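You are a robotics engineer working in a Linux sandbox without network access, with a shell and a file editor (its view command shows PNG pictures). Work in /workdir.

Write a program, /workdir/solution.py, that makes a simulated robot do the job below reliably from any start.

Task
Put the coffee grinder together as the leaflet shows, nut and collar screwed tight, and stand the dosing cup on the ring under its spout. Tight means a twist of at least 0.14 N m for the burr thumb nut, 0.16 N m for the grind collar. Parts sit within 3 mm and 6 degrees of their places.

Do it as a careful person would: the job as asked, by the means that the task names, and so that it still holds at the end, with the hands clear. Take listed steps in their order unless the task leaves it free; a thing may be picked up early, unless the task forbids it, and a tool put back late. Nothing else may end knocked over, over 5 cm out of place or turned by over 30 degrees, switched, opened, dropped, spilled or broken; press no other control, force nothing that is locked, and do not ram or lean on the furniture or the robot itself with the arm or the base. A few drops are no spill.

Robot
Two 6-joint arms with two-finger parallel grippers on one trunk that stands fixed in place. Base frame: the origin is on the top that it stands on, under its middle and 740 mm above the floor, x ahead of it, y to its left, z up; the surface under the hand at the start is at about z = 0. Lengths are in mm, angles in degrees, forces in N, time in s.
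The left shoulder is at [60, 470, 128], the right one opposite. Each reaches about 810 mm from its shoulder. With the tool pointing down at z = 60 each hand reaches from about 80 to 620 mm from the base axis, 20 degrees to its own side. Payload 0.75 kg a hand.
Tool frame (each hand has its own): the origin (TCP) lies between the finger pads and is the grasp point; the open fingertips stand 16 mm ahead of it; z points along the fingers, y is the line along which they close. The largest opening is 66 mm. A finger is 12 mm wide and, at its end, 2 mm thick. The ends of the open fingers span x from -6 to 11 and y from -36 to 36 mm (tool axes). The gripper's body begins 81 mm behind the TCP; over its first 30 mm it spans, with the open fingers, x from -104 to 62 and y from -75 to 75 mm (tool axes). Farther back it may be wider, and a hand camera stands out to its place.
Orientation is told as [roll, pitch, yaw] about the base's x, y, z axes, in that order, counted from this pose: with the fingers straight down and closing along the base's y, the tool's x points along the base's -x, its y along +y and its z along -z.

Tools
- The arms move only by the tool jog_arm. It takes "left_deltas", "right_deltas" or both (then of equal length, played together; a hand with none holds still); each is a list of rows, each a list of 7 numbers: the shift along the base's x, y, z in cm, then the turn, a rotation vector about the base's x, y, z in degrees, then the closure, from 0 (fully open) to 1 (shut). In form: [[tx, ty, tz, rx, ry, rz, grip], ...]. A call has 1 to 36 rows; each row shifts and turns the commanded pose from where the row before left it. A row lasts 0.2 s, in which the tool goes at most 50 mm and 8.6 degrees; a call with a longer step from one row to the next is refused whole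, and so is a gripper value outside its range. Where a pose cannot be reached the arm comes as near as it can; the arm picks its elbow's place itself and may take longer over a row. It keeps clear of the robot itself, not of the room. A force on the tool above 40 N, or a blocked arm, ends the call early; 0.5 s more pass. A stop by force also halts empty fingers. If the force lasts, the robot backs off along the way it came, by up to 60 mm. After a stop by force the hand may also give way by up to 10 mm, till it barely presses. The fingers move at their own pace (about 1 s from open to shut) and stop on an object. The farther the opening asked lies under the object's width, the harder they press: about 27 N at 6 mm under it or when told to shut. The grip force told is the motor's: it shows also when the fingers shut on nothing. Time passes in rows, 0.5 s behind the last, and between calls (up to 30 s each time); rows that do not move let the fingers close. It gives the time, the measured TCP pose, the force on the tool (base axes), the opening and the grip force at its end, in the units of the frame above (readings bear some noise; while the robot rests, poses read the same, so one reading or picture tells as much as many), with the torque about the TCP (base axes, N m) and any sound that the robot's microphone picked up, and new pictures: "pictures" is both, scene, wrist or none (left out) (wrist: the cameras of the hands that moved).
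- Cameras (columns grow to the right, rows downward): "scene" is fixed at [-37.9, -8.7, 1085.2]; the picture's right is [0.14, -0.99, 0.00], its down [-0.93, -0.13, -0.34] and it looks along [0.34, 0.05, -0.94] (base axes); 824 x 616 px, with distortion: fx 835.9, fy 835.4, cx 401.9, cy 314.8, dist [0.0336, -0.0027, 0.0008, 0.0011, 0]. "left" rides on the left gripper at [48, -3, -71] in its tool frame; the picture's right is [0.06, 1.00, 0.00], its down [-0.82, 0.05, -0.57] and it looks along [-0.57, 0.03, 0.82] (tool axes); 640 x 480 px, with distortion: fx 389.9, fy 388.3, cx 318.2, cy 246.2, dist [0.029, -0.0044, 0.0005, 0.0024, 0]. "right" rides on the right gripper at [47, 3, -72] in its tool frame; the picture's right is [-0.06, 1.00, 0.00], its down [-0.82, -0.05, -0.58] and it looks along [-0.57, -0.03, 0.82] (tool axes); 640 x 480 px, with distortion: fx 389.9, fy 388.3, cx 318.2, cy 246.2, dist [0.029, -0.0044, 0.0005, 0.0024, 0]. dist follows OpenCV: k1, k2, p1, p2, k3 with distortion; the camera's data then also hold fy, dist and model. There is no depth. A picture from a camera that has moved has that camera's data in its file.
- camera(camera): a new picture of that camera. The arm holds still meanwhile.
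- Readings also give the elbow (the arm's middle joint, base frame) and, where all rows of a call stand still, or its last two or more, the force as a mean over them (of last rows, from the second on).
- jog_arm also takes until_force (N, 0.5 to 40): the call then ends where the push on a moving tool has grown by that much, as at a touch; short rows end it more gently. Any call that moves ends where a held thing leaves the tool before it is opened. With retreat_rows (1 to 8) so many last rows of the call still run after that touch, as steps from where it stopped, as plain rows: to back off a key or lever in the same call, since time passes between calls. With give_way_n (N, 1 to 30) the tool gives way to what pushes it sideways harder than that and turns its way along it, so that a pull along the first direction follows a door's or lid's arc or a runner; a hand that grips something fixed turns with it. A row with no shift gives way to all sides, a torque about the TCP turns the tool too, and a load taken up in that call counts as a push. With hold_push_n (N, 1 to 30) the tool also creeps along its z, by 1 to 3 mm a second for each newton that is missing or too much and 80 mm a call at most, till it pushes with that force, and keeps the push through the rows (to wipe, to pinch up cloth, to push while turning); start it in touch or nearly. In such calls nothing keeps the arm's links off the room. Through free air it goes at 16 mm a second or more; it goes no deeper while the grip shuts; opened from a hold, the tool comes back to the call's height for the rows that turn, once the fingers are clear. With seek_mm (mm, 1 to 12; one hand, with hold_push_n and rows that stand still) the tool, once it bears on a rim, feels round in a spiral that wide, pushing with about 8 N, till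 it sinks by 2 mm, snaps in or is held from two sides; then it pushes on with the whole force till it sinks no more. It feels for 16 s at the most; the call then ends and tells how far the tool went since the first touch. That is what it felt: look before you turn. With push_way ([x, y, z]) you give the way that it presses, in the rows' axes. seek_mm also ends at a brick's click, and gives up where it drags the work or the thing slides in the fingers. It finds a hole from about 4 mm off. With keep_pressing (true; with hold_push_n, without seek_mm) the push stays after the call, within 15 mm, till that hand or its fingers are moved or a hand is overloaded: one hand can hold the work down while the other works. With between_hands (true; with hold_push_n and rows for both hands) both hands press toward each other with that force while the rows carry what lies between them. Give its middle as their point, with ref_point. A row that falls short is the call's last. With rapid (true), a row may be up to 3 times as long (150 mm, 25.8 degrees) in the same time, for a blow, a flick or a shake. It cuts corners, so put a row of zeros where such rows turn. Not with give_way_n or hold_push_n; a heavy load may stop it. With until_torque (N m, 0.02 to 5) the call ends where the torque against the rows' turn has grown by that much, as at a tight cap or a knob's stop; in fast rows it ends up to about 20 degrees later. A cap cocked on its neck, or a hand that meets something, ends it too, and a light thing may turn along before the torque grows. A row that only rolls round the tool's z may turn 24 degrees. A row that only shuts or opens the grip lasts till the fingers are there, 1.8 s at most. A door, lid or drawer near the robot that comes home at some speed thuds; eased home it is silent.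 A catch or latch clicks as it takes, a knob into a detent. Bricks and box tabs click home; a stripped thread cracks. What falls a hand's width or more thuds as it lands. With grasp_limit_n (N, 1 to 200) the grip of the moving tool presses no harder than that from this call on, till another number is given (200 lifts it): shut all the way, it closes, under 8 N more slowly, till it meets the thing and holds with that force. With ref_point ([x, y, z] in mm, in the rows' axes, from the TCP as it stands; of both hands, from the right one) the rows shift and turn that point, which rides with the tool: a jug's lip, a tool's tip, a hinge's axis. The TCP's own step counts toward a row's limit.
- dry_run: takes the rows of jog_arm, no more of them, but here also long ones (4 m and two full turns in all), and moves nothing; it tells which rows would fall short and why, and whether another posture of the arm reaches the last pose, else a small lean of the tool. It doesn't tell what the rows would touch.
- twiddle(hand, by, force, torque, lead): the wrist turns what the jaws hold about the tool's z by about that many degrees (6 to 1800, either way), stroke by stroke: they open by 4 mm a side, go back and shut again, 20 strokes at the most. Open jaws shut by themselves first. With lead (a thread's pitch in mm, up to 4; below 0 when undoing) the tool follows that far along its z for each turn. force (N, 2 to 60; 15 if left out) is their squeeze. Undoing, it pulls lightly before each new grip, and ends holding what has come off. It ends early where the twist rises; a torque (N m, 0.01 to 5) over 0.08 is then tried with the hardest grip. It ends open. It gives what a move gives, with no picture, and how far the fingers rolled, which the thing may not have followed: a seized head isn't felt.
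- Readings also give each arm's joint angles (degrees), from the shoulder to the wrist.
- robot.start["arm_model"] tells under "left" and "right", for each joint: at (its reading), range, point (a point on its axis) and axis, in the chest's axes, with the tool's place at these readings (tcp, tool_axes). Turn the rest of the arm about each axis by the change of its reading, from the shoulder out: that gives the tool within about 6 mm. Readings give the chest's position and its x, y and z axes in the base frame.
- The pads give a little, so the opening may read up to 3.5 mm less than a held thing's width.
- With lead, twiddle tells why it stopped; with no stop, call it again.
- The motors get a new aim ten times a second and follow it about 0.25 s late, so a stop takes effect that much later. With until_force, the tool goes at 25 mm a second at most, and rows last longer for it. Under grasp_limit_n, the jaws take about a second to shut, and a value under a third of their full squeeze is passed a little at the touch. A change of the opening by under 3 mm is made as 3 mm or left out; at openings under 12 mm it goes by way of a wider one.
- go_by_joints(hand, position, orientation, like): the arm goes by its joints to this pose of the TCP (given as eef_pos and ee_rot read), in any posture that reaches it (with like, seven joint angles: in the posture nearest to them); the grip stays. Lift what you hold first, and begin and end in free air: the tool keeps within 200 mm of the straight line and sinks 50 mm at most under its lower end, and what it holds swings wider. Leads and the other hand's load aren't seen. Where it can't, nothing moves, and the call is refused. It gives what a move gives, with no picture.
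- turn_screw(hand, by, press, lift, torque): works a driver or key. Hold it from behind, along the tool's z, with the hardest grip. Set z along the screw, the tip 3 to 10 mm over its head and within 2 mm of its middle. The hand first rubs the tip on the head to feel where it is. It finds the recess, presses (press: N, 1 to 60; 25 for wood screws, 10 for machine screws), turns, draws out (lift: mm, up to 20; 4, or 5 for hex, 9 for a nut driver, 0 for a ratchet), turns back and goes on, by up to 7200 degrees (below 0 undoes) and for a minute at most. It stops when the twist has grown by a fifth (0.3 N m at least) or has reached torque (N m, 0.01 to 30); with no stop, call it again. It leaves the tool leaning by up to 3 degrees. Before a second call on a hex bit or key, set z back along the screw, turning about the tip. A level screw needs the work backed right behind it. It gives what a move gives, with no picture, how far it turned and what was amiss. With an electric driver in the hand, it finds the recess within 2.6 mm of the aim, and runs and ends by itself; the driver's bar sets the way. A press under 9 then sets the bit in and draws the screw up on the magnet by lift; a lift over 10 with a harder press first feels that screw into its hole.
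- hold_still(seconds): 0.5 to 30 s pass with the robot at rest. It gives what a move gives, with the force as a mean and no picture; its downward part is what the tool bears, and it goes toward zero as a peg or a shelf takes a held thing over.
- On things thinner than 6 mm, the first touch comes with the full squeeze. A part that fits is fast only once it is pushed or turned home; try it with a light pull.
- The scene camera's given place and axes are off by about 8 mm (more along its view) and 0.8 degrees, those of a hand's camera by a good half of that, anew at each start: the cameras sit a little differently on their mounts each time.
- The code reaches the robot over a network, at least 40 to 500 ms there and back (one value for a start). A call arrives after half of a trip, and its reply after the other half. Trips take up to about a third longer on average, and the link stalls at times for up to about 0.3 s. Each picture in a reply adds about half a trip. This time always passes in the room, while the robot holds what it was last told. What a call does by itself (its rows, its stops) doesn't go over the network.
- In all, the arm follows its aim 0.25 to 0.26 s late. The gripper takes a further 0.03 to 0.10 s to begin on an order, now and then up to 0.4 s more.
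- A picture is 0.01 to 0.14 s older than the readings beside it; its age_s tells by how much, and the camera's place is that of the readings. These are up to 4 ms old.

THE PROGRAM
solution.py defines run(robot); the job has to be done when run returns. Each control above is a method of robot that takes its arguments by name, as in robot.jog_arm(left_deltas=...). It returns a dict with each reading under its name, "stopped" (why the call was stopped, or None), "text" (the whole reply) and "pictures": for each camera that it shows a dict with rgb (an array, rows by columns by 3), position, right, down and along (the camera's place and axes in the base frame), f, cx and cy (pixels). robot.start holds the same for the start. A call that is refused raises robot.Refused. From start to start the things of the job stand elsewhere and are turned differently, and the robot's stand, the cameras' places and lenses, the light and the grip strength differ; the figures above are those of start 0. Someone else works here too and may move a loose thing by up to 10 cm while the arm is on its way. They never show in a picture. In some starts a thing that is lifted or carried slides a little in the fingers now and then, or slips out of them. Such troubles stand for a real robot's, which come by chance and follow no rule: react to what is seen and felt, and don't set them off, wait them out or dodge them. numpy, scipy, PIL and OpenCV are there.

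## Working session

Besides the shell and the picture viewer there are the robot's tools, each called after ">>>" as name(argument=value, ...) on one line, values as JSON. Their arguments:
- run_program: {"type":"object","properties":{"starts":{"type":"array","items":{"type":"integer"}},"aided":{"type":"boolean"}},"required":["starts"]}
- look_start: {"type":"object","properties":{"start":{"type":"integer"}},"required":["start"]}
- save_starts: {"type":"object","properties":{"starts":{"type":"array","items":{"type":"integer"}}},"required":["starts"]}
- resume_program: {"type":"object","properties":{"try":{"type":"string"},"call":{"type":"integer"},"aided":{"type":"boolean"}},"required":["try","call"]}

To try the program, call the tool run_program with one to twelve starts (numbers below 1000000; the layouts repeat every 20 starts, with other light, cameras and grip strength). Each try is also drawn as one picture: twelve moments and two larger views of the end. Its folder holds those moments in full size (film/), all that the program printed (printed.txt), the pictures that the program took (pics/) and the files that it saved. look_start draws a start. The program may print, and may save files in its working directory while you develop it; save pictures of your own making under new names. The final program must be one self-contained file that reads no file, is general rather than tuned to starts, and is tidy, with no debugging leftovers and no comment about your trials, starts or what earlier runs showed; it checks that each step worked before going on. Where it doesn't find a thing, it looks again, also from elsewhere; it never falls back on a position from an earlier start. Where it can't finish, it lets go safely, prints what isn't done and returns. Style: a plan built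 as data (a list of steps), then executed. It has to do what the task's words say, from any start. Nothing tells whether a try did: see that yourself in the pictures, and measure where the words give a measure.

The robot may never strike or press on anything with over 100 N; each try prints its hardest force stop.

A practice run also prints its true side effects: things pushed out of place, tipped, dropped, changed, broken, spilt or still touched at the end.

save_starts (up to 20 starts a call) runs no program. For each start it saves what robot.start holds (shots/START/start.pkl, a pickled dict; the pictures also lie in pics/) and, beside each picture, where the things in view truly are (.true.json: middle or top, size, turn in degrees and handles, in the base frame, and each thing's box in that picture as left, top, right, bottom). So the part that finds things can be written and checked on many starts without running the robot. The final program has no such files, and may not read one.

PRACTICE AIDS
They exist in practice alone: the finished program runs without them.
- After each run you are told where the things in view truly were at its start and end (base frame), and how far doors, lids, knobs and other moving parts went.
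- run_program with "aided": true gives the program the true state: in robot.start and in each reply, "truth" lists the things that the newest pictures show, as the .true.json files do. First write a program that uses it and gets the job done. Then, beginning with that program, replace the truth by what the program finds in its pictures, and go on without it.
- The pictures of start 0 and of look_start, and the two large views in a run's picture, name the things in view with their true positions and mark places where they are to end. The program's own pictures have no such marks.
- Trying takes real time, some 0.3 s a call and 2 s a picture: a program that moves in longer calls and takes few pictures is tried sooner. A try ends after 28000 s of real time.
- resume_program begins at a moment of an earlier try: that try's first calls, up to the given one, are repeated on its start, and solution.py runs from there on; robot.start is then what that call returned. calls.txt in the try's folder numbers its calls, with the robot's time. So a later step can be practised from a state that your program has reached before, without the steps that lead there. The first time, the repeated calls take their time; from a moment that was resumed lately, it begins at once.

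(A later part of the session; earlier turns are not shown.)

>>> run_program(starts=[200,201,203,205,206,208,209,210,213,214,215,217])

```text
start 200: the program ran to its end; ended at 2266 s after 1209 calls; force stops 0; side effects: none; picture: runs/047_start200/film.png
truly, at the start (base frame, mm): coffee grinder middle [281.0, -39.0, 85.0], turned -88.0 degrees; burr spring middle [383.0, 88.0, 13.0], turned 110.0 degrees; burr spring middle [274.0, 100.0, 13.0], turned 157.0 degrees; burr spring middle [310.0, 175.0, 13.0], turned 147.0 degrees; cone burr middle [140.0, 113.0, 17.0], turned 33.0 degrees; ring burr middle [229.0, 424.0, 15.0], turned -87.0 degrees; bean hopper middle [499.0, -72.0, 34.0], turned 159.0 degrees; hopper lid middle [399.0, -363.0, 14.0], turned 127.0 degrees; dosing cup middle [483.0, -216.0, 29.0], turned 134.0 degrees; burr thumb nut middle [245.0, 135.0, 8.0], turned -128.0 degrees; grind collar middle [274.0, -246.0, 26.0], turned -84.0 degrees; spring block middle [370.0, 225.0, 8.0], turned -90.0 degrees; grinder leaflet middle [567.0, 273.0, 133.0], turned -100.0 degrees
truly, at the end (base frame, mm): coffee grinder middle [281.0, -39.0, 85.0], turned -88.0 degrees; bean hopper middle [310.0, -38.0, 211.0], turned 101.0 degrees; hopper lid middle [310.0, -38.0, 252.0], turned -152.0 degrees; dosing cup middle [216.0, -42.0, 39.0], turned 110.0 degrees; grind collar middle [309.0, -38.0, 163.0], turned -63.0 degrees; spring block middle [370.0, 225.0, 8.0], turned -90.0 degrees; grinder leaflet middle [567.0, 273.0, 133.0], turned -100.0 degrees
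The grinder is assembled and the cup stands under its spout.

start 201: the program ran to its end; ended at 4 s after 3 calls; force stops 0; side effects: none; picture: runs/047_start201/film.png
truly, at the start (base frame, mm): coffee grinder middle [305.0, -6.0, 85.0], turned -28.0 degrees; burr spring middle [294.0, 322.0, 13.0], turned -25.0 degrees; burr spring middle [272.0, 194.0, 13.0], turned -6.0 degrees; burr spring middle [136.0, 216.0, 13.0], turned 62.0 degrees; cone burr middle [161.0, 25.0, 17.0], turned -107.0 degrees; ring burr middle [52.0, 301.0, 15.0], turned 162.0 degrees; bean hopper middle [313.0, -330.0, 34.0], turned 167.0 degrees; hopper lid middle [259.0, -241.0, 14.0], turned -22.0 degrees; dosing cup middle [130.0, -288.0, 29.0], turned -30.0 degrees; burr thumb nut middle [384.0, 170.0, 8.0], turned 177.0 degrees; grind collar middle [498.0, -146.0, 26.0], turned -133.0 degrees; spring block middle [320.0, 225.0, 8.0], turned -90.0 degrees; grinder leaflet middle [551.0, 272.0, 133.0], turned -86.0 degrees
truly, at the end (base frame, mm): coffee grinder middle [305.0, -6.0, 85.0], turned -28.0 degrees; burr spring middle [294.0, 322.0, 13.0], turned -25.0 degrees; burr spring middle [272.0, 194.0, 13.0], turned -6.0 degrees; burr spring middle [136.0, 216.0, 13.0], turned 62.0 degrees; cone burr middle [161.0, 25.0, 17.0], turned -107.0 degrees; ring burr middle [52.0, 301.0, 15.0], turned 162.0 degrees; bean hopper middle [313.0, -330.0, 34.0], turned 167.0 degrees; hopper lid middle [259.0, -241.0, 14.0], turned -22.0 degrees; dosing cup middle [130.0, -288.0, 29.0], turned -30.0 degrees; burr thumb nut middle [384.0, 170.0, 8.0], turned 177.0 degrees; grind collar middle [498.0, -146.0, 26.0], turned -133.0 degrees; spring block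 middle [320.0, 225.0, 8.0], turned -90.0 degrees; grinder leaflet middle [551.0, 272.0, 133.0], turned -86.0 degrees
  r = _umath_linalg.det(a, signature=signature)
Not done, as SVD did not converge: calibrate the cameras; find the grinder and its parts; put the first spring into its pocket; put the second spring into its pocket; put the third spring into its pocket; slide the cone burr onto the shaft; screw the thumb nut tight on the shaft; set the ring burr on the springs; screw the collar tight over the ring burr; put the hopper into the collar; put the lid on the hopper; stand the cup on the ring under the spout

start 203: the program ran to its end; ended at 1764 s after 1142 calls; force stops 0; side effects: none; picture: runs/047_start203/film.png
truly, at the start (base frame, mm): coffee grinder middle [284.0, -73.0, 85.0], turned 89.0 degrees; burr spring middle [201.0, 146.0, 13.0], turned -70.0 degrees; burr spring middle [313.0, 63.0, 13.0], turned -62.0 degrees; burr spring middle [427.0, -77.0, 13.0], turned 118.0 degrees; cone burr middle [346.0, 128.0, 17.0], turned -64.0 degrees; ring burr middle [268.0, 253.0, 15.0], turned 108.0 degrees; bean hopper middle [408.0, -328.0, 34.0], turned -88.0 degrees; hopper lid middle [198.0, -262.0, 14.0], turned -58.0 degrees; dosing cup middle [206.0, 87.0, 29.0], turned -11.0 degrees; burr thumb nut middle [279.0, 102.0, 8.0], turned -136.0 degrees; grind collar middle [515.0, -58.0, 26.0], turned -37.0 degrees; spring block middle [420.0, 225.0, 8.0], turned -90.0 degrees
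truly, at the end (base frame, mm): coffee grinder middle [285.0, -84.0, 85.0], turned 82.0 degrees; bean hopper middle [257.0, -81.0, 211.0], turned -45.0 degrees; hopper lid middle [257.0, -81.0, 252.0], turned -52.0 degrees; dosing cup middle [349.0, -94.0, 39.0], turned 150.0 degrees; grind collar middle [257.0, -81.0, 163.0], turned -9.0 degrees; spring block middle [420.0, 225.0, 8.0], turned -90.0 degrees
The grinder is assembled and the cup stands under its spout.

start 205: the program ran to its end; ended at 2052 s after 1114 calls; force stops 0; side effects: none; picture: runs/047_start205/film.png
truly, at the start (base frame, mm): coffee grinder middle [307.0, 47.0, 85.0], turned -89.0 degrees; burr spring middle [470.0, 117.0, 13.0], turned 57.0 degrees; burr spring middle [501.0, 139.0, 13.0], turned 99.0 degrees; burr spring middle [344.0, 175.0, 13.0], turned -84.0 degrees; cone burr middle [291.0, 498.0, 17.0], turned 132.0 degrees; ring burr middle [393.0, 451.0, 15.0], turned -32.0 degrees; bean hopper middle [443.0, -147.0, 34.0], turned -16.0 degrees; hopper lid middle [433.0, -254.0, 14.0], turned 12.0 degrees; dosing cup middle [259.0, -266.0, 29.0], turned -135.0 degrees; burr thumb nut middle [480.0, 325.0, 8.0], turned -12.0 degrees; grind collar middle [484.0, -3.0, 26.0], turned -61.0 degrees; spring block middle [420.0, 275.0, 8.0], turned -90.0 degrees; grinder leaflet middle [632.0, 393.0, 133.0], turned -88.0 degrees
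truly, at the end (base frame, mm): coffee grinder middle [307.0, 47.0, 85.0], turned -89.0 degrees; bean hopper middle [335.0, 47.0, 211.0], turned 4.0 degrees; hopper lid middle [335.0, 47.0, 252.0], turned -29.0 degrees; dosing cup middle [242.0, 46.0, 39.0], turned -176.0 degrees; grind collar middle [335.0, 47.0, 163.0], turned -63.0 degrees; spring block middle [420.0, 275.0, 8.0], turned -90.0 degrees
The grinder is assembled and the cup stands under its spout.

start 206: the program ran to its end; ended at 2080 s after 1117 calls; force stops 0; side effects: none; picture: runs/047_start206/film.png
truly, at the start (base frame, mm): coffee grinder middle [326.0, -40.0, 85.0], turned -120.0 degrees; burr spring middle [453.0, 124.0, 13.0], turned 81.0 degrees; burr spring middle [411.0, 427.0, 13.0], turned 167.0 degrees; burr spring middle [497.0, 199.0, 13.0], turned -37.0 degrees; cone burr middle [171.0, 366.0, 17.0], turned 7.0 degrees; ring burr middle [271.0, 285.0, 15.0], turned -17.0 degrees; bean hopper middle [210.0, -383.0, 34.0], turned 22.0 degrees; hopper lid middle [220.0, -270.0, 14.0], turned 27.0 degrees; dosing cup middle [547.0, -11.0, 29.0], turned 143.0 degrees; grind collar middle [527.0, -135.0, 26.0], turned 174.0 degrees; spring block middle [420.0, 225.0, 8.0], turned -90.0 degrees; grinder leaflet middle [644.0, 328.0, 133.0], turned -86.0 degrees
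truly, at the end (base frame, mm): coffee grinder middle [324.0, -41.0, 85.0], turned -119.0 degrees; bean hopper middle [348.0, -55.0, 211.0], turned 166.0 degrees; hopper lid middle [348.0, -55.0, 252.0], turned 33.0 degrees; dosing cup middle [267.0, -9.0, 39.0], turned 166.0 degrees; grind collar middle [348.0, -55.0, 163.0], turned -156.0 degrees; spring block middle [420.0, 225.0, 8.0], turned -90.0 degrees
The grinder is assembled and the cup stands under its spout.

start 208: the program ran to its end; ended at 1922 s after 1207 calls; force stops 0; side effects: none; picture: runs/047_start208/film.png
truly, at the start (base frame, mm): coffee grinder middle [281.0, 126.0, 85.0], turned -99.0 degrees; burr spring middle [131.0, 157.0, 13.0], turned -73.0 degrees; burr spring middle [420.0, 255.0, 13.0], turned 22.0 degrees; burr spring middle [245.0, 251.0, 13.0], turned 69.0 degrees; cone burr middle [455.0, 39.0, 17.0], turned 111.0 degrees; ring burr middle [219.0, 335.0, 15.0], turned 49.0 degrees; bean hopper middle [473.0, -166.0, 34.0], turned -17.0 degrees; hopper lid middle [192.0, -186.0, 14.0], turned -132.0 degrees; dosing cup middle [336.0, -13.0, 29.0], turned 95.0 degrees; burr thumb nut middle [310.0, -83.0, 8.0], turned 39.0 degrees; grind collar middle [335.0, -178.0, 26.0], turned 108.0 degrees; spring block middle [370.0, 325.0, 8.0], turned -90.0 degrees; grinder leaflet middle [592.0, 385.0, 133.0], turned -88.0 degrees
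truly, at the end (base frame, mm): coffee grinder middle [280.0, 127.0, 85.0], turned -99.0 degrees; bean hopper middle [308.0, 123.0, 211.0], turned -35.0 degrees; hopper lid middle [308.0, 123.0, 252.0], turned -105.0 degrees; dosing cup middle [215.0, 137.0, 39.0], turned 63.0 degrees; grind collar middle [308.0, 122.0, 163.0], turned 131.0 degrees; spring block middle [370.0, 325.0, 8.0], turned -90.0 degrees; grinder leaflet middle [592.0, 385.0, 133.0], turned -88.0 degrees
The grinder is assembled and the cup stands under its spout.

start 209: the program ran to its end; ended at 1574 s after 877 calls; force stops 10, the hardest at 40 N; side effects: gr collar is still touched; picture: runs/047_start209/film.png
truly, at the start (base frame, mm): coffee grinder middle [235.0, -11.0, 85.0], turned 95.0 degrees; burr spring middle [112.0, 265.0, 13.0], turned 3.0 degrees; burr spring middle [265.0, 232.0, 13.0], turned 158.0 degrees; burr spring middle [189.0, 134.0, 13.0], turned 52.0 degrees; cone burr middle [331.0, 399.0, 17.0], turned 170.0 degrees; ring burr middle [238.0, 317.0, 15.0], turned 59.0 degrees; bean hopper middle [233.0, -412.0, 34.0], turned 39.0 degrees; hopper lid middle [171.0, -186.0, 14.0], turned 61.0 degrees; dosing cup middle [-2.0, -136.0, 29.0], turned -59.0 degrees; burr thumb nut middle [243.0, 142.0, 8.0], turned 48.0 degrees; grind collar middle [318.0, -165.0, 26.0], turned -167.0 degrees; spring block middle [320.0, 225.0, 8.0], turned -90.0 degrees; grinder leaflet middle [517.0, 329.0, 133.0], turned -94.0 degrees
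truly, at the end (base frame, mm): coffee grinder middle [239.0, 5.0, 85.0], turned 92.0 degrees; burr spring middle [223.0, 24.0, 146.0], turned -15.0 degrees; burr spring middle [188.0, 2.0, 146.0], turned 127.0 degrees; cone burr middle [211.0, 3.0, 144.0], turned 92.0 degrees; ring burr middle [212.0, 3.0, 154.0], turned 36.0 degrees; bean hopper middle [233.0, -412.0, 34.0], turned 39.0 degrees; hopper lid middle [171.0, -186.0, 14.0], turned 61.0 degrees; dosing cup middle [-2.0, -136.0, 29.0], turned -59.0 degrees; burr thumb nut middle [211.0, 3.0, 169.0], turned 32.0 degrees; grind collar middle [212.0, 3.0, 165.0], turned -94.0 degrees; spring block middle [320.0, 225.0, 8.0], turned -90.0 degrees; grinder leaflet middle [517.0, 329.0, 133.0], turned -94.0 degrees
Not done, as the right arm stopped: stopped in row 6 (right hand): the force on the tool passed its limit at 40 N (the readings are from after the stop); the commanded pose is now the measured one: screw the collar tight over the ring burr; put the hopper into the collar; put the lid on the hopper; stand the cup on the ring under the spout

start 210: the program ran to its end; ended at 1926 s after 1182 calls; force stops 0; side effects: none; picture: runs/047_start210/film.png
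truly, at the start (base frame, mm): coffee grinder middle [362.0, 50.0, 85.0], turned -90.0 degrees; burr spring middle [389.0, -56.0, 13.0], turned -175.0 degrees; burr spring middle [348.0, 169.0, 13.0], turned 47.0 degrees; cone burr middle [178.0, 98.0, 17.0], turned -175.0 degrees; ring burr middle [400.0, 471.0, 15.0], turned -56.0 degrees; bean hopper middle [193.0, -174.0, 34.0], turned -176.0 degrees; hopper lid middle [338.0, -152.0, 14.0], turned -56.0 degrees; dosing cup middle [366.0, -334.0, 29.0], turned -29.0 degrees; burr thumb nut middle [473.0, 248.0, 8.0], turned 154.0 degrees; grind collar middle [508.0, -81.0, 26.0], turned -9.0 degrees; spring block middle [420.0, 275.0, 8.0], turned -90.0 degrees
truly, at the end (base frame, mm): coffee grinder middle [362.0, 50.0, 85.0], turned -90.0 degrees; bean hopper middle [390.0, 50.0, 211.0], turned -150.0 degrees; hopper lid middle [390.0, 50.0, 252.0], turned -38.0 degrees; dosing cup middle [297.0, 50.0, 39.0], turned -14.0 degrees; grind collar middle [390.0, 50.0, 163.0], turned 17.0 degrees; spring block middle [420.0, 275.0, 8.0], turned -90.0 degrees
The grinder is assembled and the cup stands under its spout.

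start 213: the program ran to its end; ended at 2596 s after 1422 calls; force stops 1, the hardest at 40 N; side effects: none; picture: runs/047_start213/film.png
truly, at the start (base frame, mm): coffee grinder middle [502.0, -21.0, 85.0], turned 72.0 degrees; burr spring middle [326.0, 189.0, 13.0], turned -24.0 degrees; burr spring middle [236.0, 234.0, 13.0], turned -171.0 degrees; burr spring middle [254.0, 299.0, 13.0], turned -171.0 degrees; cone burr middle [434.0, 367.0, 17.0], turned 132.0 degrees; ring burr middle [266.0, 133.0, 15.0], turned 13.0 degrees; bean hopper middle [453.0, -193.0, 34.0], turned -118.0 degrees; hopper lid middle [422.0, -311.0, 14.0], turned -2.0 degrees; dosing cup middle [279.0, -88.0, 29.0], turned 111.0 degrees; burr thumb nut middle [352.0, 4.0, 8.0], turned 164.0 degrees; grind collar middle [197.0, -240.0, 26.0], turned -62.0 degrees; spring block middle [420.0, 225.0, 8.0], turned -90.0 degrees; grinder leaflet middle [650.0, 307.0, 133.0], turned -94.0 degrees
truly, at the end (base frame, mm): coffee grinder middle [502.0, -20.0, 85.0], turned 72.0 degrees; bean hopper middle [476.0, -12.0, 211.0], turned -73.0 degrees; hopper lid middle [476.0, -12.0, 252.0], turned -80.0 degrees; dosing cup middle [564.0, -40.0, 39.0], turned -130.0 degrees; grind collar middle [476.0, -12.0, 163.0], turned 28.0 degrees; spring block middle [420.0, 225.0, 8.0], turned -90.0 degrees
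The grinder is assembled and the cup stands under its spout.

start 214: the program ran to its end; ended at 2031 s after 1316 calls; force stops 0; side effects: none; picture: runs/047_start214/film.png
truly, at the start (base frame, mm): coffee grinder middle [488.0, -73.0, 85.0], turned 130.0 degrees; burr spring middle [293.0, 129.0, 13.0], turned -112.0 degrees; burr spring middle [501.0, 285.0, 13.0], turned -179.0 degrees; burr spring middle [350.0, 194.0, 13.0], turned 152.0 degrees; cone burr middle [511.0, 359.0, 17.0], turned 179.0 degrees; ring burr middle [132.0, 289.0, 15.0], turned 175.0 degrees; bean hopper middle [485.0, -375.0, 34.0], turned -147.0 degrees; hopper lid middle [537.0, -248.0, 14.0], turned -136.0 degrees; dosing cup middle [130.0, -211.0, 29.0], turned 93.0 degrees; burr thumb nut middle [259.0, 50.0, 8.0], turned -161.0 degrees; grind collar middle [197.0, -90.0, 26.0], turned -165.0 degrees; spring block middle [420.0, 225.0, 8.0], turned -90.0 degrees; grinder leaflet middle [648.0, 343.0, 133.0], turned -92.0 degrees
truly, at the end (base frame, mm): coffee grinder middle [488.0, -74.0, 85.0], turned 130.0 degrees; bean hopper middle [466.0, -91.0, 211.0], turned -118.0 degrees; hopper lid middle [466.0, -91.0, 252.0], turned -122.0 degrees; dosing cup middle [538.0, -32.0, 39.0], turned 113.0 degrees; grind collar middle [466.0, -92.0, 163.0], turned -156.0 degrees; spring block middle [420.0, 225.0, 8.0], turned -90.0 degrees
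The grinder is assembled and the cup stands under its spout.

start 215: the program ran to its end; ended at 3201 s after 1464 calls; force stops 0; side effects: none; picture: runs/047_start215/film.png
truly, at the start (base frame, mm): coffee grinder middle [241.0, -151.0, 85.0], turned -75.0 degrees; burr spring middle [314.0, 224.0, 13.0], turned -35.0 degrees; burr spring middle [342.0, 125.0, 13.0], turned 92.0 degrees; burr spring middle [357.0, 284.0, 13.0], turned -156.0 degrees; cone burr middle [170.0, 169.0, 17.0], turned 113.0 degrees; ring burr middle [458.0, 37.0, 15.0], turned -68.0 degrees; bean hopper middle [462.0, -235.0, 34.0], turned 96.0 degrees; hopper lid middle [230.0, -304.0, 14.0], turned -173.0 degrees; dosing cup middle [427.0, -135.0, 29.0], turned -180.0 degrees; burr thumb nut middle [351.0, 1.0, 8.0], turned 79.0 degrees; grind collar middle [335.0, -365.0, 26.0], turned -19.0 degrees; grinder leaflet middle [579.0, 310.0, 133.0], turned -91.0 degrees; spring block middle [420.0, 175.0, 8.0], turned -90.0 degrees
truly, at the end (base frame, mm): coffee grinder middle [239.0, -153.0, 85.0], turned -75.0 degrees; burr spring middle [289.0, -139.0, 146.0], turned 16.0 degrees; burr spring middle [260.0, -169.0, 146.0], turned 93.0 degrees; burr spring middle [249.0, -128.0, 146.0], turned -109.0 degrees; cone burr middle [266.0, -145.0, 144.0], turned 101.0 degrees; ring burr middle [539.0, 10.0, 15.0], turned -69.0 degrees; bean hopper middle [462.0, -235.0, 34.0], turned 96.0 degrees; hopper lid middle [230.0, -304.0, 14.0], turned -173.0 degrees; dosing cup middle [427.0, -135.0, 29.0], turned -180.0 degrees; burr thumb nut middle [266.0, -145.0, 168.0], turned 83.0 degrees; grind collar middle [335.0, -365.0, 26.0], turned -19.0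 degrees; grinder leaflet middle [579.0, 310.0, 133.0], turned -91.0 degrees; spring block middle [420.0, 175.0, 8.0], turned -90.0 degrees
Not done, as the ring burr is nowhere to be seen: set the ring burr on the springs; screw the collar tight over the ring burr; put the hopper into the collar; put the lid on the hopper; stand the cup on the ring under the spout

start 217: the program ran to its end; ended at 2198 s after 1478 calls; force stops 0; side effects: none; picture: runs/047_start217/film.png
truly, at the start (base frame, mm): coffee grinder middle [433.0, -40.0, 85.0], turned 12.0 degrees; burr spring middle [357.0, 222.0, 13.0], turned 0.0 degrees; burr spring middle [466.0, 166.0, 13.0], turned -117.0 degrees; burr spring middle [264.0, 103.0, 13.0], turned 127.0 degrees; cone burr middle [388.0, 332.0, 17.0], turned 73.0 degrees; ring burr middle [252.0, 418.0, 15.0], turned 48.0 degrees; bean hopper middle [366.0, -218.0, 34.0], turned -133.0 degrees; hopper lid middle [253.0, -57.0, 14.0], turned 5.0 degrees; dosing cup middle [603.0, -169.0, 29.0], turned -115.0 degrees; burr thumb nut middle [311.0, 198.0, 8.0], turned 145.0 degrees; grind collar middle [373.0, -345.0, 26.0], turned -94.0 degrees; spring block middle [420.0, 225.0, 8.0], turned -90.0 degrees
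truly, at the end (base frame, mm): coffee grinder middle [432.0, -43.0, 85.0], turned 12.0 degrees; bean hopper middle [426.0, -16.0, 211.0], turned -134.0 degrees; dosing cup middle [445.0, -106.0, 39.0], turned -46.0 degrees; grind collar middle [426.0, -15.0, 163.0], turned -106.0 degrees; spring block middle [420.0, 225.0, 8.0], turned -90.0 degrees
The grinder is assembled and the cup stands under its spout.
```

```bash
cd /workdir; ls runs/047_start201 runs/047_start201/pics; cat runs/047_start201/calls.txt; wc -l src/*.py; cat build.py; cat dev/rp.py; cat mk.sh
```

```text
runs/047_start201:
calls.txt
film
film.png
pics
printed.txt
solution.py

runs/047_start201/pics:
000_left.json
000_left.png
000_right.json
000_right.png
000_scene.json
000_scene.png
1 0.8 s go_by_joints
2 1.6 s go_by_joints
3 3.5 s jog_arm
   174 src/10_geometry.py
   230 src/20_shapes.py
   275 src/30_vision.py
   224 src/40_world.py
   357 src/50_motion.py
   212 src/55_finding.py
   217 src/60_planning.py
   563 src/70_skills.py
    87 src/80_plan.py
  2339 total
"build.py [final | exp.py ...]: concatenates src/*.py to dev/lib.py and to solution.py"
import sys,glob,re
src=''.join(open(f).read() for f in sorted(glob.glob('/workdir/src/*.py')))
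open('/workdir/dev/lib.py','w').write(src)
if sys.argv[1:]==['final']:
    open('/workdir/solution.py','w').write(re.sub(r'(?m)^ *note\(.*\n','',src))
elif len(sys.argv)>1:
    open('/workdir/solution.py','w').write(src+''.join('\n\n'+open(f).read() for f in sys.argv[1:]))
"rp.py RUN module: replays a run and stores what each follow saw"
import sys,os,pickle,importlib;sys.path.insert(0,'/workdir/dev');os.chdir('/tmp')
import t0,numpy as np
M=importlib.import_module(sys.argv[2]);s,C=t0.loadlog(sys.argv[1])
class End(Exception):pass
class R:
    start=s;Refused=KeyError;n=0
    def __getattr__(self,name):
        def f(**kw):
            if R.n>=len(C) or C[R.n]['name']!=name:raise End
            R.n+=1;return C[R.n-1]['r']
        return f
out=[];old=M.World.follow
def follow(w,pic,thing):
    seen,cov=w.expect(pic,thing.place);others=[(type(a).__name__,t.name,b) for t,(a,b) in zip(w.known(thing),w.blockers(pic,thing))];held=thing.place.hand
    f=old(w,pic,thing);p=C[R.n-1]['r']['pictures'][pic.hand]
    out.append(dict(n=R.n,name=thing.name,hand=pic.hand,held=held,seen=seen,cov=cov,after=w.expect(pic,thing.place)[0],shown=f,cam=w.camera(pic),mount=w.rigs[pic.hand].mount,others=others,data=dict(p),free=np.packbits(pic.free),truth=C[R.n-1]['r'].get('truth')))
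    return f
M.World.follow=follow;M.keep=lambda *a:None
try:M.execute(M.Cell(R()))
except End:pass
pickle.dump(out,open('/workdir/dev/F_%s.pkl'%sys.argv[1],'wb'));print(len(out),R.n,len(C))
#!/bin/sh
# mk.sh eN : dev build; solution.py becomes a stub that imports dev/cur.py (so state can be pickled)
cd /workdir; python3 build.py exp/rec.py exp/run.py exp/lab.py exp/$1.py && mv solution.py dev/cur.py && (cd /tmp; python3 -B -c "import sys;sys.path.insert(0,'/workdir/dev');import cur")
printf 'import sys\nsys.path.insert(0, "/workdir/dev")\nfrom cur import run\n' > solution.py
```

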